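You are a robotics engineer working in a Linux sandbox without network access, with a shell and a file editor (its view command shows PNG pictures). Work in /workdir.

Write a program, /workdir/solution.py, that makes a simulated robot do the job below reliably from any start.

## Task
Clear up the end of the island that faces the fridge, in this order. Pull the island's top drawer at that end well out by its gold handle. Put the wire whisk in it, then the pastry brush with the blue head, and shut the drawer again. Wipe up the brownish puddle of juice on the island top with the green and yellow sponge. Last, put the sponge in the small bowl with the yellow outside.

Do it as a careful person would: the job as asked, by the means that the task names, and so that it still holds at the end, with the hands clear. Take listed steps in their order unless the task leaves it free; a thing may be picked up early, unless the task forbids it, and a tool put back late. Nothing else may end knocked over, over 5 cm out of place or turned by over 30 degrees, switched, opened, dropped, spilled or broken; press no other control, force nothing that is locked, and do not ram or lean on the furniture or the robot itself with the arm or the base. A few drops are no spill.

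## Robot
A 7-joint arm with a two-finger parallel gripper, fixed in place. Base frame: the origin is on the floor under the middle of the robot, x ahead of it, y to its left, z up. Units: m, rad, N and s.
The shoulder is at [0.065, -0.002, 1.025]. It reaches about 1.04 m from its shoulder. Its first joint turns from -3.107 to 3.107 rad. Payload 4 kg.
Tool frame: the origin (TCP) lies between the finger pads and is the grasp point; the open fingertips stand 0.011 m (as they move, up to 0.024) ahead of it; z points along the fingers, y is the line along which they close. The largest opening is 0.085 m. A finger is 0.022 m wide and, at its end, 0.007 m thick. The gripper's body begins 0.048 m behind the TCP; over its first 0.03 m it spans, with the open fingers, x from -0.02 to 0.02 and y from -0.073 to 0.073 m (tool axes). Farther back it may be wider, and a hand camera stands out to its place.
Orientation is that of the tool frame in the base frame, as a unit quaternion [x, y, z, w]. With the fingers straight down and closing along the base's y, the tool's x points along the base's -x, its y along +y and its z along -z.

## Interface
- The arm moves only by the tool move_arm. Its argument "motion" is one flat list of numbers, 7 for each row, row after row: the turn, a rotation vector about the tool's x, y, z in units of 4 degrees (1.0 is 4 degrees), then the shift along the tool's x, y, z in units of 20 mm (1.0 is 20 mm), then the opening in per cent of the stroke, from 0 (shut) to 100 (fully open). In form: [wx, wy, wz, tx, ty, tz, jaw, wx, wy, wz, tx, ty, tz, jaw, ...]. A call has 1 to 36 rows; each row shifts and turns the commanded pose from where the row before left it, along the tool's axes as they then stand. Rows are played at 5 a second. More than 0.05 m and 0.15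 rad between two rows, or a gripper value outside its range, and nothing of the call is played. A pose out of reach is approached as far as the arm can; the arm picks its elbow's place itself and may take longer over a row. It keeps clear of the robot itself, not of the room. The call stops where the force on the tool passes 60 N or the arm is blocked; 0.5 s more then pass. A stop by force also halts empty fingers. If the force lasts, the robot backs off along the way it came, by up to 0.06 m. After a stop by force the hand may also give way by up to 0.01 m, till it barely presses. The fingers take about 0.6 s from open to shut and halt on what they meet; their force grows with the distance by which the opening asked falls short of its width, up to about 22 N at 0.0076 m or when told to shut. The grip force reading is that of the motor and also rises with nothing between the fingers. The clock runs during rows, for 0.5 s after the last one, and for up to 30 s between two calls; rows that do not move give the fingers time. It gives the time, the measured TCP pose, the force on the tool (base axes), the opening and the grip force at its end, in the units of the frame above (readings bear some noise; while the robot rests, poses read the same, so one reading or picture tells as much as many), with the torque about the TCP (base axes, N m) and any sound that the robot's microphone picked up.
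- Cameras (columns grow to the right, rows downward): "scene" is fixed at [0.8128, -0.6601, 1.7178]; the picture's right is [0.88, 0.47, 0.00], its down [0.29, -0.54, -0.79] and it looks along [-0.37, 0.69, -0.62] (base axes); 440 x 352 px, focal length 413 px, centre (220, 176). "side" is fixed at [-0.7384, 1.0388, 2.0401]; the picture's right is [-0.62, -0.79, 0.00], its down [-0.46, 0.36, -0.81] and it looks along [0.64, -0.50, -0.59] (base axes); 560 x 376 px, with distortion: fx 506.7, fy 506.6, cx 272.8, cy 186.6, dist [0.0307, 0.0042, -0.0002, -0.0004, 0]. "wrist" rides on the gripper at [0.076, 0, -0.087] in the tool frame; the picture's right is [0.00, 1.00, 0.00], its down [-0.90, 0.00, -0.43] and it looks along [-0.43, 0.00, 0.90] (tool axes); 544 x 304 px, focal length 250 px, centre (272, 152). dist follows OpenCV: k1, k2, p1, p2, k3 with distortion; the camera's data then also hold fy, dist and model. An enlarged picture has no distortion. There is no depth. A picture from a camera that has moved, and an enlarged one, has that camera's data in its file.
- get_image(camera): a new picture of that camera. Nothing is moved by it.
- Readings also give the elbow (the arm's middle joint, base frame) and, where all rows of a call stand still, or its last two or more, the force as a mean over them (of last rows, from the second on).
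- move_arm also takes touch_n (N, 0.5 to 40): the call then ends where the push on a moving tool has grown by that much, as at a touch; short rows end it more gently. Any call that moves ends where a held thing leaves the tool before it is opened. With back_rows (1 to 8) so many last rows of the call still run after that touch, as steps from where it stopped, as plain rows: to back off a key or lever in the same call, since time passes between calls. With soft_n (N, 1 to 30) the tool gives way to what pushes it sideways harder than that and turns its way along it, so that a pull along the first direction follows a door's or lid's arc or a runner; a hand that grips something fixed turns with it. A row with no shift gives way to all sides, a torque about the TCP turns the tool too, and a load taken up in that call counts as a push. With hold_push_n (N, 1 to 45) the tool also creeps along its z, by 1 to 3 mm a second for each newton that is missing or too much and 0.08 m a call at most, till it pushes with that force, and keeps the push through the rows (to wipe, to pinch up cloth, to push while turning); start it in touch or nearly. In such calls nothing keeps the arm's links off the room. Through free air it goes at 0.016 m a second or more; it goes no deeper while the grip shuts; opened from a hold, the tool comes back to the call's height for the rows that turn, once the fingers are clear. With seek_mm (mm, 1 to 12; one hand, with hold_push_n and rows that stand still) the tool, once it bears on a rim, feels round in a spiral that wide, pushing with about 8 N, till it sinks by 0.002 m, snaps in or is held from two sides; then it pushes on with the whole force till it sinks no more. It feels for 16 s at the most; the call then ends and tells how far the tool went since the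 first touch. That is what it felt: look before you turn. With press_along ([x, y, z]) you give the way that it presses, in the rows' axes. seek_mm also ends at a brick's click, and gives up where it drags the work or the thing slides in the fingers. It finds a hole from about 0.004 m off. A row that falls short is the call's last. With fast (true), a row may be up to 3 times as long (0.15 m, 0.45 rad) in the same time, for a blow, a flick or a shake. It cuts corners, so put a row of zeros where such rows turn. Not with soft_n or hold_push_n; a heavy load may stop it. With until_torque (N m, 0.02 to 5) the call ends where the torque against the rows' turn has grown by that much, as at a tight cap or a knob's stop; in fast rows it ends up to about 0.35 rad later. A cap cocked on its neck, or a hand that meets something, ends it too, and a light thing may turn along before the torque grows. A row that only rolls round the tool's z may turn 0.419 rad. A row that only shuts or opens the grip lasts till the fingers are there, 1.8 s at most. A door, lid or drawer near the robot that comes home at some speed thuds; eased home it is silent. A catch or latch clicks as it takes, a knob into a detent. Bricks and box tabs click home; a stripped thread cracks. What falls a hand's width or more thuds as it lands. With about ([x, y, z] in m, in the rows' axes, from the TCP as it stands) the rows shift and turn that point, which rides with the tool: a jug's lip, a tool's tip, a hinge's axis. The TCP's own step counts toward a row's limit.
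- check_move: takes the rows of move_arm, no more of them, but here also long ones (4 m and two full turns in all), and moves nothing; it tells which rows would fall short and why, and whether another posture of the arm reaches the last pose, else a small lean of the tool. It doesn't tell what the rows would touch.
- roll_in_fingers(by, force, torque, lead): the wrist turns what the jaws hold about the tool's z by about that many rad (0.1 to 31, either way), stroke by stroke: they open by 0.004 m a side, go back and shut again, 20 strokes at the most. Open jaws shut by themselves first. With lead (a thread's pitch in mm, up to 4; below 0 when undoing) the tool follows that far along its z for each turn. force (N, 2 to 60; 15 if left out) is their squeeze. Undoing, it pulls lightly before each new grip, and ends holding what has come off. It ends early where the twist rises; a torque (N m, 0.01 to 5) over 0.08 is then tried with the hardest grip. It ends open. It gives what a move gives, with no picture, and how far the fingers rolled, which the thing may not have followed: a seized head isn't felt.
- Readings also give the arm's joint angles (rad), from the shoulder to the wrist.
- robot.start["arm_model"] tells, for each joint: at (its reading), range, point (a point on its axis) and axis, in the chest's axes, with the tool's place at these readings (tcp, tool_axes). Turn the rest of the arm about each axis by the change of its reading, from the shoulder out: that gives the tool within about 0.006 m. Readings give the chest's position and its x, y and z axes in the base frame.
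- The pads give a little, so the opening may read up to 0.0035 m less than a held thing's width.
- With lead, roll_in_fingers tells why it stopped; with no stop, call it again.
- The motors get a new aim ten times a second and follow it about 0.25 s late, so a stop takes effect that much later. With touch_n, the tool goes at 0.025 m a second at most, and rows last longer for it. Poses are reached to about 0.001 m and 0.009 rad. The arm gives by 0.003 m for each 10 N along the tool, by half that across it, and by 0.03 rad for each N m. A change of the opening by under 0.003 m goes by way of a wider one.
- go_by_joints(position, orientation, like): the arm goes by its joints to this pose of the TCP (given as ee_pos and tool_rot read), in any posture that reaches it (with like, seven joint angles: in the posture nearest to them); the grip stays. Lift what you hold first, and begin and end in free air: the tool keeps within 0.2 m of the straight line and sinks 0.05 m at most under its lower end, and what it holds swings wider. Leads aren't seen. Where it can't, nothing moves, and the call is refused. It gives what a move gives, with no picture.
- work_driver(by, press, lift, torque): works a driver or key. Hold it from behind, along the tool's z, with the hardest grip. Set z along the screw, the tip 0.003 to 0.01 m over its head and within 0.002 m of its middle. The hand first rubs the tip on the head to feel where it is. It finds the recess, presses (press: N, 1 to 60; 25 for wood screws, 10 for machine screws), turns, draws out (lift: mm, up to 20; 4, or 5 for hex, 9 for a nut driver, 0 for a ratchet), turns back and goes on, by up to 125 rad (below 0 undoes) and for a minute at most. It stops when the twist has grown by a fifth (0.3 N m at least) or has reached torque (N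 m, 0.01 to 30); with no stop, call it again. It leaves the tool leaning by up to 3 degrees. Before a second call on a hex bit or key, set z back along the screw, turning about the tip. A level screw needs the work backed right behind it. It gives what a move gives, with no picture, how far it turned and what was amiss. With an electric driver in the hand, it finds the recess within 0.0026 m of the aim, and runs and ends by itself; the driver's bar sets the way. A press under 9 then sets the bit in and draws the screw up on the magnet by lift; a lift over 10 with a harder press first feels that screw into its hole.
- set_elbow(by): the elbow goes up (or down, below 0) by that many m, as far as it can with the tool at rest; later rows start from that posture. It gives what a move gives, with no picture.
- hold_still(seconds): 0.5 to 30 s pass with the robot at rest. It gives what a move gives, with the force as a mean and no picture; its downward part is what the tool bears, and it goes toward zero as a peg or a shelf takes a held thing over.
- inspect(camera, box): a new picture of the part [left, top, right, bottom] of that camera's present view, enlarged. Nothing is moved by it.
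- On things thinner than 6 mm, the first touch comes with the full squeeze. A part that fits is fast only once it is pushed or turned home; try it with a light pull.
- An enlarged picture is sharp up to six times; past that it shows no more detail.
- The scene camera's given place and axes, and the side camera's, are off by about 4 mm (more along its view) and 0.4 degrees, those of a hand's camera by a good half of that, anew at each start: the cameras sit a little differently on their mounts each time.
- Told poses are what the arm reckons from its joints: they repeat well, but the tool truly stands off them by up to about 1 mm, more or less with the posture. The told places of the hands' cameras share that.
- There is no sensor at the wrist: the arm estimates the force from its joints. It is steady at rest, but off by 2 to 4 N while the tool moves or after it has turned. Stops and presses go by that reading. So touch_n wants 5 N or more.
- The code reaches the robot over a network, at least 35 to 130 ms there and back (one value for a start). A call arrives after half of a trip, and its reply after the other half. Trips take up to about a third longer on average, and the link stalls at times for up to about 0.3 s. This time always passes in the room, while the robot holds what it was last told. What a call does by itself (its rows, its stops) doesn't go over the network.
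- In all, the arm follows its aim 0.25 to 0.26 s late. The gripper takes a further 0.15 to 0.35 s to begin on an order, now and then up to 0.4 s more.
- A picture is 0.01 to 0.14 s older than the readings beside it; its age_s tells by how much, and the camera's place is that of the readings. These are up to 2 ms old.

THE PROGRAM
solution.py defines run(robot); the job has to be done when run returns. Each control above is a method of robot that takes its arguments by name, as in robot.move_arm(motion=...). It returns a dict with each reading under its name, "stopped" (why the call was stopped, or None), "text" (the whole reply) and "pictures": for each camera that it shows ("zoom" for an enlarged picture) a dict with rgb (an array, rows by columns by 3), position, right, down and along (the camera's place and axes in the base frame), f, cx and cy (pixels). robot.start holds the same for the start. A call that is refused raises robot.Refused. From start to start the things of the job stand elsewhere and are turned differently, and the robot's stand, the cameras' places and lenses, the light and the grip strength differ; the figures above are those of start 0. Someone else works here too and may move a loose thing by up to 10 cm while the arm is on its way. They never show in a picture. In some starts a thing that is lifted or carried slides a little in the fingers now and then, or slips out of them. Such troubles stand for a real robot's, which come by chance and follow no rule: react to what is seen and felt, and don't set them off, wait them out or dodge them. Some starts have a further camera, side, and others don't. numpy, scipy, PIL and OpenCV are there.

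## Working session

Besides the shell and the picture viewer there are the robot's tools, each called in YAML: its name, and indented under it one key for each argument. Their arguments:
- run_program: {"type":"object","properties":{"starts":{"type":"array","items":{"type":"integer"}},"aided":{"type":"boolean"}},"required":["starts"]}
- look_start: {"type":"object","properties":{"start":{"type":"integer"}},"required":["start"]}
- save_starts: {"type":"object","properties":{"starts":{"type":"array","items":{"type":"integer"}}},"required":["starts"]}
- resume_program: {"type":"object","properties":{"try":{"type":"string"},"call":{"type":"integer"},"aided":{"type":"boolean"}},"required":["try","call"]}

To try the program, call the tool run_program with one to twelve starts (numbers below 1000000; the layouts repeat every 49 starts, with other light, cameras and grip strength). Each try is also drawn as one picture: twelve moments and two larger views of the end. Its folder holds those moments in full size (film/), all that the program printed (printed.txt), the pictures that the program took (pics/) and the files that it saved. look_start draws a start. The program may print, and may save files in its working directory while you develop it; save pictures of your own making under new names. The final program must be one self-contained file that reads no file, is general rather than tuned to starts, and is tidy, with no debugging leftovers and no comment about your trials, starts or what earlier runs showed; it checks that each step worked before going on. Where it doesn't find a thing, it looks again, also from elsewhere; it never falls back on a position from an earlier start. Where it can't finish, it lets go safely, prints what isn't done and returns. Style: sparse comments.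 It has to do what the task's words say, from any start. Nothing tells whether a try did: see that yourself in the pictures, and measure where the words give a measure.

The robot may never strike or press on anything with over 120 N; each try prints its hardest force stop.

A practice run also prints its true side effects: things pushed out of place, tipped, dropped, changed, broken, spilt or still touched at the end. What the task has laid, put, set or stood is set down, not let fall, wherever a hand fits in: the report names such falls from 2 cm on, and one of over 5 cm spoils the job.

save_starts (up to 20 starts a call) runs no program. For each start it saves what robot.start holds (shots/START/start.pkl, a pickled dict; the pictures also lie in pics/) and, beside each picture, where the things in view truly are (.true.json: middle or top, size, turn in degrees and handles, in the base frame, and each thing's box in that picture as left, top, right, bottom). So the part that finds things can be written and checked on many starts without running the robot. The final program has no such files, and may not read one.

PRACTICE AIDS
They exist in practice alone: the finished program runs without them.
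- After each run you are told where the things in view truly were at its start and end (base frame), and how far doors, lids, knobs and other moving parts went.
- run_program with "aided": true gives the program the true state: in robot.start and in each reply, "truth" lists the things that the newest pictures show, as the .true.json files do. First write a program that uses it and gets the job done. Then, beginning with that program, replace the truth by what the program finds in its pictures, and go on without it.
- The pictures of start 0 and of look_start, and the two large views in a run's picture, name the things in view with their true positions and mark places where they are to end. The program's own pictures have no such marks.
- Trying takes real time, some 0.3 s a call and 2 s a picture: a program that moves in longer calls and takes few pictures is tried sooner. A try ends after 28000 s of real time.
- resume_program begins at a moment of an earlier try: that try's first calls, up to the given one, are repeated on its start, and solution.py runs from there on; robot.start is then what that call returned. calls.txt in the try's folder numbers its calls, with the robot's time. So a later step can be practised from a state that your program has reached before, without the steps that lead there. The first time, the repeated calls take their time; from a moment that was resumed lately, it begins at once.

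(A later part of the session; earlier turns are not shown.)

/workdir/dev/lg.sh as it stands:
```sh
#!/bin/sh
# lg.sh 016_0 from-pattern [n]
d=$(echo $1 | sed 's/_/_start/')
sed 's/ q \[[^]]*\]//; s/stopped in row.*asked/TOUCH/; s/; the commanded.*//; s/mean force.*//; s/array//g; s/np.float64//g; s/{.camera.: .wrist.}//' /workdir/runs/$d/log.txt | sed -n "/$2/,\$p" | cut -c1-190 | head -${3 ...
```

```bash
cd /workdir/dev; ./lg.sh 020_91 '== whisk' 34 | grep -v 'follow_bowl\|get_image' | cut -c1-170; echo; ./lg.sh 020_62 '== wipe' 80 | grep -v 'follow_bowl\|get_image\|rank\|go_b' | cut -c1-170 | sed '/== put/,$d'
```

```text
== whisk
   > rank (17, 0.6) 0.2s
#36 92.0 move 12  [0.6216, 0.4017, 1.1363] F [5.4, 0.3, -3.1] w 0.0851 0.0  
#37 95.0 move 12  [0.3901, 0.6362, 1.2072] F [4.0, 1.1, -2.1] w 0.0851 0.1  
#38 96.3 go_b 0  [0.3906, 0.6369, 1.2064] F [4.5, 0.3, -3.5] w 0.0851 0.2 dq 0.04 
   > rank (17, 0.45) 0.2s
#40 100.3 move 4  [0.3309, 0.671, 1.1484] F [4.2, -0.1, -1.8] w 0.0851 0.1  
   > locate (([0.372 , 0.6928, 0.9096]), ([-0.0346,  0.9994,  0.    ]), 1.07) 5.2s
   > resting ((0.91), (0.0)) 0.0s
   > rank (15, 0.49) 0.2s
   > rank (72, 0.79) 1.0s
   MOVED 42 whisk [0.308 0.787 0.926] by [-62.  17. -11.] in tool [ 26. -61. 116.] 114.0
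#42 111.1 move 8  [0.3718, 0.7112, 1.0158] F [4.2, -0.7, -3.0] w 0.0465 0.0  
   MOVED 43 whisk [0.291 0.782 0.922] by [-17.  -5.  -4.] in tool [ 21. -78. 118.] 120.0
   > refind None 0.1s
   > rank (17, 0.5) 0.2s
   MOVED 44 whisk [-0.273  0.908  0.025] by [-564.  126. -897.] in tool [-591. -652.  954.] 151.0
#44 113.7 move 8  [0.3338, 0.6712, 1.1478] F [3.9, 0.8, -3.9] w 0.0851 0.1  heard: thud
   MOVED 45 whisk [-0.274  0.905  0.025] by [-1. -3.  0.] in tool [-594. -652.  952.] 151.0
   > rank (15, 0.47) 0.2s
#46 119.1 move 12  [0.3473, 0.6053, 1.1962] F [6.5, -0.6, -3.8] w 0.0851 0.1  
   > rank (15, 0.57) 0.2s
#48 124.8 move 12  [0.3903, 0.6373, 1.2063] F [3.0, 1.1, -1.8] w 0.0851 0.0  
#49 126.0 go_b 0  [0.3903, 0.6372, 1.2067] F [4.1, -1.6, -1.3] w 0.0851 0.1 dq 0.04 

== wipe
#44 109.6 move 16  [0.5891, -0.2088, 0.9171] F [0.1, 4.4, -0.2] w 0.0852 0.0  
   MOVED 46 strawberry [1.058 0.01  0.923] by [19. 59. -3.] in tool [-97. -54. 434.] 97.0
#46 113.6 move 8  [0.7041, -0.1608, 1.138] F [0.3, 5.4, 0.3] w 0.0852 0.0  
#47 117.4 move 16  [0.7008, 0.2738, 1.1145] F [3.2, 4.2, 0.5] w 0.0852 0.0  
#49 121.6 move 12  [0.4605, 0.5967, 1.1016] F [1.7, 4.0, 0.7] w 0.0852 0.0  
#51 125.1 move 12  [0.4439, 0.5066, 1.1436] F [0.0, 5.2, 0.3] w 0.0852 0.1  
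#54 129.9 move 11  [0.4254, 0.5017, 1.1519] F [-1.3, 4.4, 1.2] w 0.0852 0.0  
#56 134.5 move 12  [0.4235, 0.487, 1.2118] F [-0.1, 5.7, -0.6] w 0.0852 0.1  
#59 139.8 move 12  [0.547, 0.1671, 1.2016] F [0.2, 5.1, 1.3] w 0.0852 0.1  
#61 143.3 move 5  [0.4387, 0.1244, 1.1617] F [1.0, 4.2, -0.3] w 0.0852 0.0  
   > locate (([0.4798, 0.1374, 0.9099]), ([ 0.4184,  0.9083, -0.    ]), 0.97) 2.8s
   > resting ((0.91), (0.0)) 0.0s
#64 151.7 move 4  [0.4541, 0.1418, 1.0815] F [0.1, 4.6, 0.7] w 0.0852 0.2  
#66 155.2 move 4  [0.4774, 0.1327, 1.0205] F [0.1, 4.6, 0.8] w 0.0852 0.0  
   > refind (([0.4797, 0.1374, 0.9099]), ([0.416 , 0.9094, 0.    ]), 0.84) 0.1s
#69 157.7 move 2  [0.477, 0.1319, 0.9799] F [0.8, 5.7, 0.8] w 0.0852 0.0  
#70 159.9 move 8 {'touch_n': 8} [0.4777, 0.1327, 0.9398] F [0.1, -0.4, 1.9] w 0.0852 0.1  
   MOVED 71 sponge [0.481 0.139 0.926] by [2. 2. 0.] in tool [-2. -0. 19.] None
#71 161.8 move 2  [0.4781, 0.1323, 0.9431] F [-0.8, -1.9, 6.0] w 0.0344 10.0  
   MOVED 72 sponge [0.481 0.14  0.943] by [ 0.  1. 17.] in tool [-3.  0. 23.] None
#72 162.8 move 2  [0.4776, 0.1329, 0.9649] F [-1.5, -0.9, -0.5] w 0.034 8.1  
   MOVED 73 sponge [0.493 0.573 0.937] by [ 12. 433.  -6.] in tool [-5. -0. 24.] None
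#73 167.5 move 17  [0.4891, 0.5671, 0.9603] F [0.9, -1.8, 0.7] w 0.034 8.0  
   MOVED 74 sponge [0.469 0.69  0.926] by [-24. 117. -11.] in tool [-4.  0. 23.] None
#74 175.4 move 36  [0.4647, 0.6843, 0.9488] F [-1.8, -0.1, -0.8] w 0.034 7.7  
   MOVED 75 sponge [0.469 0.69  0.943] by [ 0.  0. 17.] in tool [-5.  0. 24.] None
#75 176.4 move 2  [0.4648, 0.6844, 0.9663] F [-1.6, 0.4, -1.4] w 0.034 7.9  
   MOVED 76 sponge [0.34  0.669 0.982] by [-129.  -21.   39.] in tool [-4. -0. 24.] None
#76 178.7 move 7  [0.336, 0.6624, 1.0051] F [-0.8, -2.4, -0.8] w 0.034 7.2  
   > juice_left None 0.4s
```

```bash
cd /workdir; ls; ls dev dev/src; wc -l dev/src/*.py; cat dev/mk.sh; cat dev/lg.sh
```

```text
dev
pics
runs
shots
solution.py
start0
dev:
cal.pkl
common.py
data.py
e1.py
e2.py
e3.py
e4.py
e5.py
kin0.py
lg.sh
lib0.py
m_scene.png
m_side.png
m_wrist.png
mk.sh
mont.py
mos.py
p.out
pv.py
r1.py
rbase.py
rfull.py
src
t10.py
t11.py
t12.py
t13.py
t14.py
t15.py
t16.py
t17.py
t18.py
t19.py
t2.py
t20.py
t21.py
t3.py
t4.py
t5.py
t6.py
t7.py
t8.py
t9.py
tab.py
tr.py
v.png
wv.py
x1.py

dev/src:
a_motion.py
b_view.py
c_find.py
d_things.py
e_job.py
f_run.py
z_devlog.py
  333 dev/src/a_motion.py
  240 dev/src/b_view.py
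  232 dev/src/c_find.py
  176 dev/src/d_things.py
  523 dev/src/e_job.py
   23 dev/src/f_run.py
   34 dev/src/z_devlog.py
 1561 total
#!/bin/sh
cd /workdir/dev
if [ -z "$1" ]; then cat src/[a-y]_*.py > ../solution.py
elif [ "$1" = full ]; then cat src/[a-z]_*.py rfull.py $2 > ../solution.py
else (cat src/[a-z]_*.py rbase.py $2; echo "STEPS=[globals().get('x_'+s,s) for s in '$1'.split()]") > ../solution.py; fi
python3 -m py_compile ../solution.py && rm -rf ../__pycache__
#!/bin/sh
# lg.sh 016_0 from-pattern [n]
d=$(echo $1 | sed 's/_/_start/')
sed 's/ q \[[^]]*\]//; s/stopped in row.*asked/TOUCH/; s/; the commanded.*//; s/mean force.*//; s/array//g; s/np.float64//g; s/{.camera.: .wrist.}//' /workdir/runs/$d/log.txt | sed -n "/$2/,\$p" | cut -c1-190 | head -${3:-60}
```

```bash
cd /workdir/dev; cat src/a_motion.py src/b_view.py
```

```text
"""Clear up the island's end: whisk and brush into the drawer, wipe the juice, sponge into the bowl."""
import copy
import itertools
from dataclasses import dataclass
from typing import Callable

import cv2
import numpy as np
from scipy import ndimage, optimize, spatial
from scipy.spatial.transform import Rotation

UP = np.array([0.0, 0.0, 1.0])
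STROKE = 0.085
CAMERA_AT = np.array([0.076, 0.0, -0.087])
CAMERA_TILT = 25.4


class Trouble(Exception):
    """A step did not work."""


class Missing(Trouble):
    """A thing is nowhere to be seen."""


class Slipped(Trouble):
    """A thing has left the fingers."""


# ---------------------------------------------------------------- geometry

def unit(v):
    v = np.asarray(v, float)
    return v / np.linalg.norm(v)


def level(v):
    return np.array([v[0], v[1], 0.0])


def at_height(p, z):
    return np.array([p[0], p[1], z])


def turn(axis, degrees):
    return Rotation.from_rotvec(unit(axis) * np.radians(degrees)).as_matrix()


def frame(z, x):
    z = unit(z)
    x = unit(x - z * (x @ z))
    return np.c_[x, np.cross(z, x), z]


def lying(axis):
    """Axes of a thing that lies with its x along this axis."""
    return frame(np.cross(axis, np.cross(UP, axis)), axis)


def between(a, b, n):
    """n poses in even steps after pose a, up to pose b."""
    w = Rotation.from_matrix(a[1].T @ b[1]).as_rotvec()
    parts = np.arange(1, n + 1) / n
    turns = Rotation.from_rotvec(parts[:, None] * w).as_matrix()
    return [(a[0] + (b[0] - a[0]) * k, a[1] @ t) for k, t in zip(parts, turns)]


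class Box:
    """A box with rounded edges, which also serves as a rod or a ball."""

    def __init__(self, low, high, origin=np.zeros(3), axes=np.eye(3), radius=0.0):
        self.low, self.high = np.array(low, float), np.array(high, float)
        self.origin, self.axes, self.radius = origin, axes, radius

    def distance(self, points):
        local = (points - self.origin) @ self.axes
        x, y, z = np.moveaxis(np.maximum(self.low - local, local - self.high), -1, 0)
        outside = np.sqrt(np.maximum(x, 0) ** 2 + np.maximum(y, 0) ** 2 + np.maximum(z, 0) ** 2)
        return outside + np.minimum(np.maximum(np.maximum(x, y), z), 0) - self.radius


class Balls:
    """Balls (x, y, z, radius) that are set at a pose."""

    def __init__(self, balls, origin, axes):
        self.centres, self.radii, self.axes = origin + balls[:, :3] @ axes.T, balls[:, 3], axes

    def distance(self, points):
        return (np.linalg.norm(points[..., None, :] - self.centres, axis=-1) - self.radii).min(-1)

    def reach(self, direction):
        return (self.centres @ direction + self.radii).max()

    def room(self, shapes, shift=(0, 0, 0)):
        """Least distance to the shapes while the balls are moved by shift."""
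        steps = np.linspace(0, 1, int(np.linalg.norm(shift) / 0.015) + 1)[:, None, None]
        return clearance(self.centres + steps * np.asarray(shift), self.radii, shapes).min()


def clearance(centres, radii, boxes):
    least = np.full(centres.shape[:-1], 1.0)
    for box in boxes:
        least = np.minimum(least, box.distance(centres))
    return (least - radii).min(-1)


# ---------------------------------------------------------------- the robot's own shape

PLATE = Box([-0.095, -0.135, 0.0], [0.162, 0.214, 0.74])
MAST = Box([-0.06, 0.167, 0.0], [-0.06, 0.167, 1.5], radius=0.035)
HEAD = Box([-0.04, 0.19, 1.54], [-0.04, 0.19, 1.54], radius=0.12)
FOOT = Box([0.06, 0.0, 0.0], [0.06, 0.0, 1.025], radius=0.07)


def tip_reach(width):
    """How far the fingertips stand ahead of the TCP at this opening."""
    return np.sqrt(0.0575 ** 2 - (width / 2 - 0.0055) ** 2) - 0.0331


def hand_balls(width):
    """The hand as balls (x, y, z, radius) in the tool frame."""
    tip, half, swing = tip_reach(width), width / 2, 0.8 * (1 - width / STROKE)
    joint = np.array([half + 0.0257, tip - 0.0575, 0.006])
    knuckle = np.array([0.0306 + 0.0317 * np.cos(swing - 0.12), 0.0317 * np.sin(swing - 0.12) - 0.083, 0.007])
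    finger = [(half + 0.004, tip - 0.004, 0.004), (half + 0.005, tip - 0.018, 0.005),
              (half + 0.009, tip - 0.036, 0.008), *np.linspace(joint, knuckle, 4)]
    balls = [(x, side * y, z, r) for y, z, r in finger for side in (1, -1) for x in (0.007, -0.007)]
    balls += [(0, 0, -0.07, 0.022), (0, 0, -0.105, 0.039), (0, 0, -0.14, 0.042), (0, 0, -0.18, 0.046),
              (0, 0, -0.22, 0.046), (0, 0, -0.26, 0.048), (0.082, 0, -0.1, 0.022), (-0.04, 0, -0.125, 0.022),
              (0.055, 0.025, -0.17, 0.025), (0.055, -0.025, -0.17, 0.025)]
    return np.array(balls)


class Chain:
    """Kinematics of the arm, for many postures at once."""

    ARM_RADII = np.array([0.055, 0.055, 0.055, 0.075, 0.055, 0.05, 0.05, 0.065])

    def __init__(self, start):
        model, chest = start["arm_model"], np.array(start["chest position"])
        self.rest = np.array(model["at"])
        self.low, self.high = np.array(model["range"]).T
        self.points = np.array(model["point"]) + chest
        self.axes = np.array([unit(a) for a in model["axis"]])
        self.tcp = np.array(model["tcp"]) + chest
        self.tool = Rotation.from_quat(start["tool_rot"]).as_matrix()
        self.shoulder = at_height(self.points[0], self.points[1][2])

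    def forward(self, q):
        change = (np.atleast_2d(q) - self.rest)[:, :, None, None]
        rot, shift = np.tile(np.eye(3), (len(change), 1, 1)), np.zeros((len(change), 3))
        points, axes = [], []
        for k, (point, axis) in enumerate(zip(self.points, self.axes)):
            points.append(rot @ point + shift)
            axes.append(rot @ axis)
            cross = np.cross(np.eye(3), axis)
            rot = rot @ (np.eye(3) + np.sin(change[:, k]) * cross + (1 - np.cos(change[:, k])) * (cross @ cross))
            shift = points[-1] - rot @ point
        return np.stack(points, 1), np.stack(axes, 1), rot @ self.tcp + shift, rot @ self.tool

    def solve(self, q, position, rot, rounds):
        for left in range(rounds, -1, -1):
            points, axes, p, r = self.forward(q)
            miss = np.c_[position - p, 0.3 * Rotation.from_matrix(rot @ r.transpose(0, 2, 1)).as_rotvec()]
            if not left:
                return q, np.linalg.norm(miss, axis=1)
            jac = np.concatenate([np.cross(axes, p[:, None] - points), 0.3 * axes], 2)
            step = (jac @ np.linalg.solve(jac.transpose(0, 2, 1) @ jac + 2e-4 * np.eye(6), miss[:, :, None]))[:, :, 0]
            q = np.clip(q + step / np.maximum(1, 2 * np.abs(step).max(1, keepdims=True)), self.low, self.high)

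    def margin(self, q):
        return np.minimum(q - self.low, self.high - q).min(-1)

    def room(self, q, boxes, hand=None):
        """Least distance of the arm to the boxes and to the robot; the hand's too if its balls are given."""
        points, _, p, r = self.forward(q)
        shoulder, elbow, wrist = points[:, 1], points[:, 3], points[:, 5]
        arm = np.stack([shoulder + (elbow - shoulder) * k for k in (0.35, 0.55, 0.75, 1)]
                       + [elbow + (wrist - elbow) * k for k in (0.25, 0.5, 0.75, 1)], 1)
        least = clearance(arm, self.ARM_RADII, [PLATE, MAST, HEAD, *boxes])
        bulk = p[:, None] + np.array([[0, 0, -0.03], [0.03, 0, -0.1], [0.02, 0, -0.19]]) @ r.transpose(0, 2, 1)
        least = np.minimum(least, clearance(bulk, 0.07, [PLATE, MAST, HEAD, FOOT]))
        least = np.minimum(least, np.linalg.norm(bulk[:, :, None] - arm[:, None, :3], axis=-1).min((1, 2)) - 0.125)
        if hand is not None:
            least = np.minimum(least, clearance(p[:, None] + hand[:, :3] @ r.transpose(0, 2, 1), hand[:, 3], boxes))
        return least


# ---------------------------------------------------------------- motion

class Arm:
    def __init__(self, robot):
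        self.robot = robot
        self.chain = Chain(robot.start)
        self.random = np.random.default_rng(0)
        self.note(robot.start)
        self.opening = min(self.width, STROKE)

    def note(self, reply):
        self.p = np.array(reply["ee_pos"])
        self.rot = Rotation.from_quat(reply["tool_rot"]).as_matrix()
        self.q = np.array(reply["joint angles"])
        self.force = np.array(reply["ft_force"])
        self.width, self.squeeze = reply["gripper_width"], reply["grip_force"]
        self.short = "out of reach" in reply["text"]
        self.stopped = reply["stopped"]
        return not (self.short or self.stopped)

    def rows(self, way, step, swing):
        rows, last = [], (self.p, self.rot)
        for goal in way:
            angle = Rotation.from_matrix(last[1].T @ goal[1]).magnitude()
            count = int(max(np.linalg.norm(goal[0] - last[0]) / step, angle / swing)) + 1
            for pose in between(last, goal, count):
                spin = Rotation.from_matrix(last[1].T @ pose[1]).as_rotvec(degrees=True) / 4
                rows.append([*spin, *(last[1].T @ (pose[0] - last[0]) / 0.02), 100 * (self.opening / STROKE)])
                last = pose
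        return np.array(rows)

    def follow(self, way, step=0.035, swing=0.13, **options):
        """Go through the poses; tells whether the last one was reached."""
        rows = self.rows(way, step, swing)
        return all(self.note(self.robot.move_arm(motion=rows[k:k + 36].ravel().tolist(), **options))
                   for k in range(0, len(rows), 36))

    def move(self, p, rot=None, **options):
        return self.follow([(p, self.rot if rot is None else rot)], **options)

    def grip(self, opening):
        self.opening = float(np.clip(opening, 0, STROKE))
        self.note(self.robot.move_arm(motion=[0, 0, 0, 0, 0, 0, 100 * (self.opening / STROKE)] * 2))

    def rank(self, ways, costs, boxes, seeds=10, stay=False):
        """Rate equally long ways of poses; gives (cost, index, first posture) of those that can be gone, best first."""
        chain = self.chain
        if not ways:
            return []
        seeds = 1 if stay else seeds
        index = np.repeat(np.arange(len(ways)), seeds)
        places = np.array([[pose[0] for pose in way] for way in ways])
        turns = np.array([[pose[1] for pose in way] for way in ways])
        q = self.random.normal([0, 0.6, 0, 1.3, 0, 1.0, 0], [0.4, 0.3, 0.6, 0.3, 0.9, 0.4, 1.7], (len(index), 7))
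        toward = places[index, 0] - chain.shoulder
        q[:, 0] += np.arctan2(toward[:, 1], toward[:, 0])
        q[::seeds] = self.q
        q = np.clip(q, chain.low, chain.high)
        first, margin, room = None, np.full(len(q), 1.0), np.full(len(q), 1.0)
        for k in range(places.shape[1]):
            q, miss = chain.solve(q, places[index, k], turns[index, k], 5 if k else 25)
            first = q if first is None else first
            margin, room = np.minimum(margin, chain.margin(q)), np.minimum(room, chain.room(q, boxes))
            keep = (miss < 0.002) & (margin > 0.03) & (room > 0)
            q, first, index, margin, room = q[keep], first[keep], index[keep], margin[keep], room[keep]
            if not len(q):
                return []
        total = (np.array(costs)[index] + 12 * np.maximum(0, 0.5 - margin) ** 2 + 40 * np.maximum(0, 0.05 - room)
                 + 0.1 * np.linalg.norm(first - self.q, axis=1) + 0.2 * np.abs(first[:, 2]) + 0.5 * (first[:, 5] < 0))
        best = {}
        for k in np.argsort(total):
            best.setdefault(index[k], (total[k], index[k], first[k]))
        return list(best.values())

    def route(self, goal, boxes):
        """Corner postures of a clear path to the goal, from two random trees that grow toward each other."""
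        chain, start, hand = self.chain, self.q, hand_balls(max(self.width, self.opening))
        ends = chain.room(np.array([start, goal]), boxes, hand) - 0.004

        def free(a, b):
            q = np.linspace(a, b, int(np.abs(b - a).max() / 0.04) + 2)
            need = np.minimum(ends[0] + 0.04 * np.abs(q - start).max(1), ends[1] + 0.04 * np.abs(q - goal).max(1))
            return (chain.room(q, boxes, hand) > np.minimum(need, 0.035)).all()

        def nearest(tree, q):
            return min(tree, key=lambda branch: np.abs(branch[-1] - q).sum())

        path, trees = [start, goal], [[[start]], [[goal]]]
        for k in range(0 if free(start, goal) else 1500):
            path = None
            aim = start + (goal - start) * self.random.uniform() + self.random.normal(0, 0.3 + k / 800, 7)
            aim = np.clip(aim, chain.low + 0.15, chain.high - 0.15)
            branch = nearest(trees[k % 2], aim)
            new = branch[-1] + (aim - branch[-1]) * min(1, 0.4 / np.linalg.norm(aim - branch[-1]))
            if free(branch[-1], new):
                trees[k % 2].append(branch + [new])
                other = nearest(trees[1 - k % 2], new)
                if free(new, other[-1]):
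                    path = (branch + [new] + other[::-1])[::-1 if k % 2 else 1]
                    break
        if path is None:
            return None
        path = [q for a, b in zip(path, path[1:]) for q in np.linspace(a, b, 5)[1:]]
        corners = [start]
        while path:
            k = next(k for k in range(len(path) - 1, -1, -1) if k == 0 or free(corners[-1], path[k]))
            corners.append(path[k])
            path = path[k + 1:]
        return corners

    def settle(self, q):
        """Take up the posture q, which is close by."""
        _, _, p, rot = self.chain.forward(q)
        try:
            return self.note(self.robot.go_by_joints(
                position=p[0].tolist(), orientation=Rotation.from_matrix(rot[0]).as_quat().tolist(), like=q.tolist()))
        except self.robot.Refused:
            return np.linalg.norm(self.p - p[0]) < 0.01

    def travel(self, goal, boxes):
        """Take the empty hand through free air to a posture."""
        corners = self.route(goal, boxes)
        if corners is None:
            return False
        for a, b in zip(corners, corners[1:]):
            stages = np.linspace(a, b, int(np.abs((b - a) * [1, 1, 1, 1, 0.8, 0.8, 0.4]).max() / 0.8) + 2)
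            for before, q in zip(stages, stages[1:]):
                _, _, p, rot = self.chain.forward(np.linspace(before, q, 5)[1:])
                arrived = self.follow(list(zip(p, rot)))
                if self.stopped or ((not arrived or np.abs(self.q - q).max() > 0.12) and not self.settle(q)):
                    return False
        return True

    def begin(self, ways, costs, boxes, seeds=10, on_the_way=None):
        """Go to the first pose of the best way; gives its index."""
        for _, index, q in self.rank(ways, costs, boxes, seeds)[:5]:
            if self.travel(q, on_the_way or boxes):
                return index
        raise Trouble("the arm finds no way there")


def camera_pose(target, along, distance, picture_up):
    """Tool pose that shows the target a little above the middle of the hand camera's picture."""
    rot = frame(along, picture_up) @ turn([0, 1, 0], CAMERA_TILT - 6)
    return target - unit(along) * distance - rot @ CAMERA_AT, rot


# ---------------------------------------------------------------- pictures

class Grid:
    """A raster of points on a plane."""

    def __init__(self, centre, half, step, across=(1.0, 0.0, 0.0), along=None):
        self.centre, self.step = np.array(centre, float), step
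        self.across = np.array(across, float)
        self.along = np.cross(UP, across) if along is None else along
        self.half = np.round(np.broadcast_to(half, 2) / step).astype(int)
        self.x, self.y = np.meshgrid(*[np.arange(-n, n + 1) * step for n in self.half])
        self.points = self.centre + self.x[..., None] * self.across + self.y[..., None] * self.along

    def place(self, column, row):
        return self.centre + self.step * ((column - self.half[0]) * self.across + (row - self.half[1]) * self.along)


class View:
    """A picture with its camera."""

    def __init__(self, picture):
        self.rgb = np.ascontiguousarray(picture["rgb"])
        self.position = np.array(picture["position"], float)
        self.axes = np.array([picture["right"], picture["down"], picture["along"]], float)
        self.focal = np.array([picture["f"], picture.get("fy", picture["f"])])
        self.middle = np.array([picture["cx"], picture["cy"]]) - 0.5
        self.barrel = picture["dist"][0] if "dist" in picture else 0.0
        self.open = np.ones(self.rgb.shape[:2], np.uint8)

    def project(self, points):
        local = (points - self.position) @ self.axes.T
        flat = np.clip(local[..., :2] / np.maximum(local[..., 2:], 1e-4), -20, 20)
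        return flat * (1 + self.barrel * np.minimum((flat ** 2).sum(-1, keepdims=True), 2)) * self.focal + self.middle

    def rays(self, pixels):
        flat = (np.asarray(pixels, float) - self.middle) / self.focal
        return flat / (1 + self.barrel * (flat ** 2).sum(-1, keepdims=True)) @ self.axes[:2] + self.axes[2]

    def onto(self, pixels, z):
        rays = self.rays(pixels)
        return self.position + rays * (z - self.position[2]) / np.minimum(rays[..., 2:], -1e-3)

    def mounted(self, offset):
        """This view with its camera shifted and turned along its own axes."""
        other = copy.copy(self)
        other.position = self.position + offset[:3] @ self.axes
        other.axes = Rotation.from_rotvec(offset[3:]).as_matrix() @ self.axes
        return other

    def outline(self, points):
        return cv2.fillConvexPoly(np.zeros_like(self.open), cv2.convexHull(self.project(points).astype(np.int32)), 1)

    def hide(self, balls):
        corners = np.array(list(itertools.product((1, -1), repeat=3)))[:, None] @ balls.axes.T
        self.open = self.open & ~self.outline((balls.centres + (balls.radii[:, None] + 0.002) * corners).reshape(-1, 3))

    def hide_fingers(self, p, rot, width):
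        balls = hand_balls(width)
        for side in (1, -1):
            self.hide(Balls(balls[(balls[:, 2] > -0.098) & (side * balls[:, 1] > 0)], p, rot))
        return self

    def sample(self, points, image=None):
        """The picture's values at a raster of points, and which of these are in sight."""
        at = self.project(points).astype(np.float32)
        image = (self.rgb if image is None else image).astype(np.float32)
        return (cv2.remap(image, at, None, cv2.INTER_LINEAR, borderMode=cv2.BORDER_REPLICATE),
                cv2.remap(self.open, at, None, cv2.INTER_NEAREST) > 0)


def blur(image, sigma):
    return cv2.GaussianBlur(np.asarray(image, np.float32), (0, 0), sigma)


def tones(rgb):
    """Logarithms of brightness, of red over green and of green over blue."""
    r, g, b = np.moveaxis(np.log(np.asarray(rgb, np.float32) + 8), -1, 0)
    return g, r - g, g - b


def blobs(mask, least):
    labels, count = ndimage.label(mask, np.ones((3, 3)))
    sizes = np.bincount(labels.ravel(), minlength=count + 1)[1:]
    return [labels == k + 1 for k in np.argsort(-sizes) if sizes[k] >= least]


def morph(mask, operation, size):
    kernel = cv2.getStructuringElement(cv2.MORPH_ELLIPSE, (size, size))
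    return cv2.morphologyEx(mask.astype(np.uint8), operation, kernel) > 0


class Colours:
    """A picture's tones, measured against those of its ground."""

    def __init__(self, rgb, ground=True):
        own = tones(rgb)
        ground = ground & (own[1] > -0.2)
        self.ground = [np.median(tone[ground]) if ground.any() else 0 for tone in own]
        self.light, self.red, self.yellow = (tone - usual for tone, usual in zip(own, self.ground))
        self.green = (self.red < -0.24) & (self.yellow > -0.12)
        self.blue = (blur(self.yellow, 0.8) < -0.3) & (self.red < -0.04) & (self.light > -1.5)
        self.bright_yellow = (self.yellow > 0.45) & (np.abs(self.red - 0.04) < 0.2) & (self.light > -1.1)

    def greyness(self):
        loss = (-self.yellow - 0.02) / np.clip(0.55 * self.ground[2], 0.05, 0.2)
        return np.clip(loss, 0, 1) * ~morph(self.blue | self.green, cv2.MORPH_DILATE, 5)

    def woodenness(self):
        return np.clip((self.red - 0.02) / 0.07, 0, 1)

    def sponginess(self):
        return self.green | ((self.yellow > 0.22) & (self.red < 0.04) & ~self.bright_yellow)


# ---------------------------------------------------------------- the island

def agreement(views, grid):
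    """Per point, how alike the views' fine patterns are, summed over their pairs, and the number of pairs."""
    details = []
    for view in views:
        grey, seen = view.sample(grid.points, blur(view.rgb.mean(2), 0.8))
        detail = blur(grey, 0.7) - blur(grey, 2.5)
        details.append((detail / np.sqrt(blur(detail ** 2, 3) + 1.5), seen))
    total, pairs = np.zeros(grid.x.shape), np.zeros(grid.x.shape)
    for (a, seen_a), (b, seen_b) in itertools.combinations(details, 2):
        total += a * b * (seen_a & seen_b)
        pairs += seen_a & seen_b
    return total, pairs


def top_height(views, centre):
    """The height at which the stone's pattern is the same in all views."""
    best = centre[2]
    for span, step in ((0.12, 0.006), (0.006, 0.001)):
        heights = best + np.arange(-span, span + step / 2, step)
        best = max(heights, key=lambda z: agreement(views, Grid(at_height(centre, z), 0.25, 0.003))[0].sum())
    return best


def mount_offset(views, centre):
    """How the hand camera sits on its mount, from specks of the stone seen in several views."""
    grid, matches = Grid(centre, 0.3, 0.0015), []
    for pair in itertools.combinations(views, 2):
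        total, pairs = agreement(pair, Grid(centre, 0.3, 0.003))
        stone = ndimage.binary_erosion((pairs > 0) & (blur(total, 5) > 0.1), iterations=4).astype(np.uint8)
        greys = [view.sample(grid.points)[0].mean(2) for view in pair]
        a, b = (np.clip(128 + 400 * (blur(g, 1) / (blur(g, 7) + 1) - 1), 0, 255).astype(np.uint8) for g in greys)
        specks = cv2.goodFeaturesToTrack(a, 200, 0.01, 10, mask=cv2.resize(stone, a.shape[::-1]))
        if specks is not None:
            found, good, _ = cv2.calcOpticalFlowPyrLK(a, b, specks, None, winSize=(17, 17), maxLevel=1)
            good = good.ravel() > 0
            matches.append([(view, view.project(grid.place(at[good, :, 0], at[good, :, 1])))
                            for view, at in zip(pair, (specks, found))])
    play = np.array([0.0025] * 3 + [0.004] * 3)

    def misfit(x):
        gaps = [np.subtract(*[view.mounted(x * play).onto(pixels, centre[2])[:, :2] for view, pixels in match])
                for match in matches]
        return np.concatenate([0.2 * x] + [gap.ravel() / 0.004 for gap in gaps])

    x = optimize.least_squares(misfit, np.zeros(6), loss="soft_l1", f_scale=0.1).x
    return x * play if np.abs(x).max() < 4 else np.zeros(6)


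def rough_corner(views, centre, stand):
    """The right-angled corner, turned to the robot, that best holds the stone: its place and the front's direction."""
    grid = Grid(centre, 0.55, 0.003)
    total, pairs = agreement(views, grid)
    vote = blur((total - 0.25 * pairs) / np.maximum(pairs, 1), 1.5)[::2, ::2]
    points, best = grid.points[::2, ::2].reshape(-1, 3) - centre, (0, None, None)
    bins = np.arange(-0.8, 0.8, 0.005)
    for degrees in range(-70, 71):
        u = turn(UP, degrees - 45) @ unit(level(centre - stand))
        v = np.cross(UP, u)
        votes = np.histogram2d(points @ u, points @ v, [bins, bins], weights=vote.ravel())[0]
        held = votes[::-1, ::-1].cumsum(0).cumsum(1)[::-1, ::-1]
        i, j = np.unravel_index(held.argmax(), held.shape)
        if held[i, j] > best[0]:
            best = held[i, j], centre + u * bins[i] + v * bins[j], u
    return best[1:] if best[0] > 300 else None


def sharpest_line(views, start, along, length, play, inward):
    """The straight edge next to a level line, from views that look out over it: a point, its direction, its strength."""
    grid = Grid(start + along * length / 2, (length / 2, play + 0.004), 0.001, along, inward)
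    steps, seen_by = np.zeros(grid.x.shape), np.zeros(grid.x.shape)
    for view in views:
        rgb, seen = view.sample(grid.points)
        seen = ndimage.binary_erosion(seen, iterations=3, border_value=1)
        light, red, yellow = (np.gradient(cv2.GaussianBlur(t, (0, 0), 8, sigmaY=1), axis=0) for t in tones(rgb))
        weight = seen * (1.0 if (view.position - start) @ inward > 0 else 0.15)
        steps += weight * np.sqrt(np.sqrt(light ** 2 + 9 * red ** 2 + 2 * yellow ** 2))
        seen_by += weight
    steps -= seen_by * steps.sum() / max(seen_by.sum(), 1)
    columns = np.arange(0, steps.shape[1], 4)
    ends = np.array(list(itertools.product(np.arange(4, steps.shape[0] - 4, 0.5), repeat=2)))
    rows = ends[:, :1] + (ends[:, 1:] - ends[:, :1]) * columns / columns[-1]
    score = ndimage.map_coordinates(steps, [rows, np.broadcast_to(columns, rows.shape)], order=1).mean(1)
    a, b = grid.place(0, ends[score.argmax(), 0]), grid.place(columns[-1], ends[score.argmax(), 1])
    return a, unit(b - a), score.max()


@dataclass
class Island:
    """The top's corner; u runs along the side with the drawers, v from that side into the island."""
    corner: np.ndarray
    u: np.ndarray
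    size: tuple = (3.0, 1.0)

    def __post_init__(self):
        self.v = np.cross(UP, self.u)
        self.axes = np.c_[self.u, self.v, UP]
        self.top = self.corner[2]

    def point(self, u, v, z=0.0):
        return self.corner + self.axes @ [u, v, z]

    def local(self, points):
        return (points - self.corner) @ self.axes

    def holds(self, points, margin=0.0):
        at = self.local(points)[..., :2]
        return ((at > margin) & (at < np.subtract(self.size, margin))).all(-1)

    def box(self, low, high):
        return Box(low, high, self.corner, self.axes)


def find_island(views, centre, stand):
    rough = rough_corner(views, centre, stand)
    if rough is None:
        return None
    corner, u = rough[0] + 0.012 * (rough[1] + np.cross(UP, rough[1])), rough[1]
    on_front, u, front = sharpest_line(views, corner, u, 0.55, 0.045, np.cross(UP, u))
    on_end, v, end = sharpest_line(views, corner, np.cross(UP, u), 0.4, 0.04, u)
    if min(front, end) < 0.03 or abs(u @ v) > 0.04:
        return None
    return Island(on_front + u * ((on_end + 0.15 * v - on_front) @ u), u)
```

```bash
cd /workdir/dev; cat src/c_find.py
```

```text
# ---------------------------------------------------------------- finding the things

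USUAL_TOP = 0.9
SPONGE_SIZE = np.array([0.09, 0.06, 0.032])
BOWL_RADIUS, BOWL_HEIGHT = 0.075, 0.068


@dataclass
class Sighting:
    """Where a thing lies on a surface; a utensil's axis points from its handle to its head."""
    place: np.ndarray
    axis: np.ndarray
    score: float = 1.0


class Map(Colours):
    """A view laid flat on a level plane above a surface."""

    def __init__(self, view, surface, height, step, centre=None, half=0.42):
        centre = surface.point(0.36, 0.34) if centre is None else centre
        self.surface = surface
        self.grid = Grid(at_height(centre, surface.top + height), half, step, surface.u)
        self.rgb, self.seen = view.sample(self.grid.points)
        self.on_top = self.seen & surface.holds(self.grid.points)
        super().__init__(self.rgb, self.on_top)

    def juice(self):
        return (blur(self.red, 0.7) > 0.1) & (blur(self.yellow, 0.7) > 0.09) & self.on_top & ~self.bright_yellow

    def glare(self):
        return morph(blur(self.greyness() * (self.light > 0), 3) > 0.9, cv2.MORPH_DILATE, 15)

    def strip(self, image, pose, xs, ys):
        """The image along a strip at pose (column, row, angle); xs and ys in metres."""
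        x, y = np.meshgrid(np.divide(xs, self.grid.step), np.divide(ys, self.grid.step))
        c, s = np.cos(pose[2]), np.sin(pose[2])
        return ndimage.map_coordinates(image, [pose[1] + s * x + c * y, pose[0] + c * x - s * y], order=1)

    def sighting(self, pose, score):
        axis = np.cos(pose[2]) * self.grid.across + np.sin(pose[2]) * self.grid.along
        return Sighting(at_height(self.grid.place(*pose[:2]), self.surface.top), axis, score)


def guess_work_place(view, shoulder):
    """Where the colours of sponge, brush and bowl gather within reach, at a worktop's usual height."""
    colours, spots = Colours(blur(view.rgb, 0.7)), []
    for name, least, most in (("green", 0.0015, 0.012), ("blue", 0.0002, 0.004), ("bright_yellow", 0.0003, 0.015)):
        for blob in blobs(morph(getattr(colours, name), cv2.MORPH_CLOSE, 3), 6)[:40]:
            pixel = np.array(ndimage.center_of_mass(blob)[::-1])
            place, right, below = view.onto(pixel + [[0, 0], [1, 0], [0, 1]], USUAL_TOP + 0.02)
            area = blob.sum() * np.linalg.norm(np.cross(right - place, below - place))
            if least < area < most and 0.24 < np.linalg.norm(level(place - shoulder)) < 1.1:
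                spots.append((name, place))
    groups = []
    for name, place in sorted(spots, key=lambda spot: np.linalg.norm(spot[1] - shoulder)):
        nearest_last = sorted(spots, key=lambda spot: -np.linalg.norm(spot[1] - place))
        if name == "green":
            groups.append({n: p for n, p in nearest_last if np.linalg.norm(p - place) < 0.55})
    group = max(groups, key=len, default={})
    if len(group) < 2:
        return None
    return at_height((group["green"] + group.get("blue", group["green"])) / 2, USUAL_TOP)


def climb(score, pose):
    simplex = np.array(pose, float) + np.r_[np.zeros((1, 3)), np.diag([1.5, 1.5, 0.05])]
    result = optimize.minimize(lambda x: -score(x), pose, method="Nelder-Mead",
                               options={"initial_simplex": simplex, "xatol": 0.002, "maxfev": 200})
    return result.x, -result.fun


def find_whisk(view, surface):
    """Its steel handle is a grey rod; the wires tell its way round. The place is the handle's middle."""
    flat = Map(view, surface, 0.014, 0.0015)
    grey = blur(flat.greyness() * flat.seen, 0.6)
    light = np.where(flat.seen & surface.holds(flat.grid.points, 0.015), flat.light, np.nan)
    coarse = blur(grey, 1)[::2, ::2]
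    x, y = np.meshgrid(*[np.arange(-22, 23) * 0.003] * 2)
    angles, rods = np.radians(np.arange(0, 180, 6)), []
    for angle in angles:
        along, across = x * np.cos(angle) + y * np.sin(angle), y * np.cos(angle) - x * np.sin(angle)
        band = ((np.abs(along) < 0.055) & (np.abs(across) < 0.007)).astype(np.float32)
        middle = cv2.filter2D(coarse, -1, band / band.sum())
        aside = np.round([7 * np.cos(angle), -7 * np.sin(angle)]).astype(int)
        rods.append(middle - np.maximum(np.roll(middle, aside, (0, 1)), np.roll(middle, -aside, (0, 1))))
    fit = np.max(rods, 0) * np.isfinite(light[::2, ::2])
    length = np.linspace(-0.054, 0.054, 37)

    def rod(pose):
        return (flat.strip(grey, pose, length, np.linspace(-0.008, 0.008, 7)).mean()
                - flat.strip(grey, pose, length, [-0.015, -0.012, 0.012, 0.015]).mean()
                - 0.15 * flat.strip(grey, pose, [-0.07, -0.064, 0.064, 0.07], [-0.006, 0.006]).mean())

    def wires(pose):
        patch = flat.strip(light, pose, np.arange(0.075, 0.19, 0.0015), np.arange(-0.021, 0.0211, 0.0015))
        across, along = (np.nan_to_num(np.abs(np.diff(ndimage.convolve1d(patch, [0.2] * 5, 1 - k), 2, k))).mean()
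                         for k in (0, 1))
        return (across - along) / (across + along + 0.02)

    found = []
    for _ in range(4):
        row, column = np.unravel_index(fit.argmax(), fit.shape)
        if fit[row, column] < 0.25:
            break
        pose, score = climb(rod, [2 * column, 2 * row, angles[np.argmax([r[row, column] for r in rods])]])
        pose = max(pose, pose + [0, 0, np.pi], key=wires)
        in_sight = flat.strip(flat.seen.astype(float), pose, np.linspace(-0.065, 0.14, 20), [-0.015, 0.015]).mean()
        if score > 0.28 and wires(pose) > 0.22 and in_sight > 0.9:
            found.append(flat.sighting(pose, score + wires(pose)))
        cv2.circle(fit, (int(column), int(row)), 14, 0, -1)
    return max(found, key=lambda s: s.score, default=None)


def find_brush(view, surface):
    """The blue head with the wooden handle that leads away from it. The place is the brush's middle."""
    flat = Map(view, surface, 0.008, 0.0015)
    length, found = np.linspace(-0.095, 0.035, 40), []
    for head in blobs(morph(flat.blue & flat.seen, cv2.MORPH_CLOSE, 5), 350)[:4]:
        shape = blur(np.where(head, 1, np.where(flat.on_top, flat.woodenness(), 0.3)), 0.8)
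        blueness = blur(head, 1.5)

        def handle(pose):
            return (flat.strip(shape, pose, length, np.linspace(-0.008, 0.008, 5)).mean()
                    - flat.strip(shape, pose, length, [-0.016, -0.013, 0.013, 0.016]).mean())

        def whole(pose):
            return handle(pose) + flat.strip(blueness, pose, np.linspace(0.047, 0.103, 15), [-0.017, 0, 0.017]).mean()

        row, column = ndimage.center_of_mass(head)
        back = 0.075 / flat.grid.step
        pose, score = climb(whole, max(([column - back * np.cos(a), row - back * np.sin(a), a]
                                        for a in np.radians(np.arange(0, 360, 3))), key=whole))
        if head.sum() < 1600 and handle(pose) > 0.25 and surface.holds(flat.grid.place(*pose[:2]), -0.01):
            found.append(flat.sighting(pose, score))
    return max(found, key=lambda s: s.score, default=None)


def find_sponge(view, surface):
    """Its green face, or else its outline where it lies with the yellow face up."""
    flat = Map(view, surface, SPONGE_SIZE[2], 0.0015)
    near_top = flat.seen & surface.holds(flat.grid.points, -0.04)
    for worth, mask in ((1.0, flat.green), (0.5, flat.sponginess())):
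        for blob in blobs(morph(morph(mask & near_top, cv2.MORPH_CLOSE, 5), cv2.MORPH_OPEN, 5), 1200):
            (column, row), size, degrees = cv2.minAreaRect(cv2.findNonZero(blob.astype(np.uint8)))
            off = np.abs(np.sort(size)[::-1] * flat.grid.step - SPONGE_SIZE[:2]).max()
            if off < 0.014 / worth and blob.sum() > 0.8 * size[0] * size[1]:
                return flat.sighting([column, row, np.radians(degrees + 90 * (size[0] < size[1]))], worth - 10 * off)
    return None


def yellow_outside(views, place):
    """The share of yellow round a bowl's rim at this place, in the view that shows most of it."""
    grid = Grid(place + UP * BOWL_HEIGHT, 0.2, 0.002)
    ring = np.abs(np.hypot(grid.x, grid.y) - BOWL_RADIUS) < 0.016
    samples = (view.sample(grid.points) for view in views)
    return max((Colours(rgb, seen).bright_yellow & seen)[ring].mean() for rgb, seen in samples)


def rim_share(view, place):
    """The share of a bowl's rim at this place that shows as pale within a yellower edge, and the share in sight."""
    spokes = Rotation.from_rotvec(np.outer(np.radians(np.arange(360)), UP)).apply([1, 0, 0])
    radii = BOWL_RADIUS + np.arange(-0.013, 0.0051, 0.001)
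    rgb, seen = view.sample(place + BOWL_HEIGHT * UP + spokes[:, None] * radii[:, None])
    _, red, yellow = (tone.reshape(60, 6, -1).mean(1) for tone in tones(rgb))
    seen = seen.reshape(60, -1).all(1) & (red.min(1) > -0.15)
    inside, edge = yellow[:, :7], yellow[:, 9:].max(1)
    return (seen & (edge > inside.mean(1) + 0.04 + 2 * np.ptp(inside, axis=1))).mean(), seen.mean()


def find_rims(view, surface, centre=None, half=0.42, least=0.3):
    """White discs of the small bowl's size; the score is the share of the rim that shows."""
    flat = Map(view, surface, BOWL_HEIGHT, 0.002, centre, half)
    grey = np.where(flat.seen & ~morph(flat.green, cv2.MORPH_DILATE, 5), flat.greyness(), np.nan)
    slopes = np.nan_to_num(np.gradient(blur(grey, 0.7))).astype(np.float32)
    offsets = np.mgrid[-42:43, -42:43] * 0.002
    ring = np.exp(-((np.hypot(*offsets) - BOWL_RADIUS + 0.003) / 0.003) ** 2)
    fit = surface.holds(flat.grid.points) * sum(cv2.filter2D(slope, -1, -ring * offset)
                                                for slope, offset in zip(slopes, offsets))
    for _ in range(4):
        row, column = np.unravel_index(fit.argmax(), fit.shape)
        rim = flat.sighting([column, row, 0], 0)
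        rim.score, in_sight = rim_share(view, rim.place)
        if rim.score > max(least, 0.6 * in_sight):
            yield rim
        cv2.circle(fit, (int(column), int(row)), 25, 0, -1)


def find_puddle(view, surface):
    """Points of the largest broad patch of brown, if all of it is in sight."""
    flat = Map(view, surface, 0.001, 0.002)
    for blob in blobs(morph(flat.juice() & surface.holds(flat.grid.points, 0.012), cv2.MORPH_OPEN, 5), 300):
        with_glints = ndimage.binary_fill_holes(morph(blob, cv2.MORPH_CLOSE, 15))
        whole = flat.seen[morph(blob, cv2.MORPH_DILATE, 5)].all()
        if whole and ndimage.distance_transform_edt(with_glints).max() > 9 and np.median(flat.red[blob]) < 0.35:
            return flat.grid.points[with_glints]
    return None


def bare_spots(view, surface, near):
    """Places by the front edge where nothing lies, the barest and nearest first."""
    flat = Map(view, surface, 0.0, 0.002)
    odd = morph((np.abs(blur(flat.red, 1)) > 0.07) | (np.abs(blur(flat.yellow, 1)) > 0.1), cv2.MORPH_OPEN, 7)
    room = ndimage.distance_transform_edt(flat.on_top & ~odd) * flat.grid.step
    worth = 1 + np.minimum(room, 0.07) - 0.2 * np.linalg.norm(flat.grid.points - near, axis=-1)
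    worth *= (room > 0.035) & (surface.local(flat.grid.points)[..., 1] < 0.2)
    while worth.any():
        row, column = np.unravel_index(worth.argmax(), worth.shape)
        yield flat.grid.place(column, row)
        cv2.circle(worth, (int(column), int(row)), 30, 0, -1)


def find_bar(view, island, out):
    """The topmost level gold bar nearest to the island's end, as seen against an upright plane so far out."""
    grid = Grid(island.point(0.45, -out, -0.17), (0.42, 0.125), 0.001, island.u, -UP)
    rgb, seen = view.sample(grid.points)
    gold = morph((blur(Colours(rgb, seen).yellow, 0.8) > 0.11) & seen, cv2.MORPH_CLOSE, 5)
    bars = []
    for blob in blobs(cv2.morphologyEx(gold.astype(np.uint8), cv2.MORPH_OPEN, np.ones((1, 61), np.uint8)), 500):
        rows, columns = np.nonzero(blob)
        whole = seen[morph(blob, cv2.MORPH_DILATE, 5)].all()
        if whole and 100 < np.ptp(columns) < 220 and np.ptp(rows) < 40:
            bars.append(grid.place(columns.mean(), rows.mean()))
    return min(bars, key=lambda p: island.local(p) @ [1, 0, -1], default=None)


def cross_rays(origins, points):
    """Where lines of sight meet, and how far the worst of them passes by."""
    across = [np.eye(3) - np.outer(unit(p - o), unit(p - o)) for o, p in zip(origins, points)]
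    meet = np.linalg.solve(sum(across), sum(a @ o for a, o in zip(across, origins)))
    return meet, max(np.linalg.norm(a @ (meet - o)) for a, o in zip(across, origins))
```

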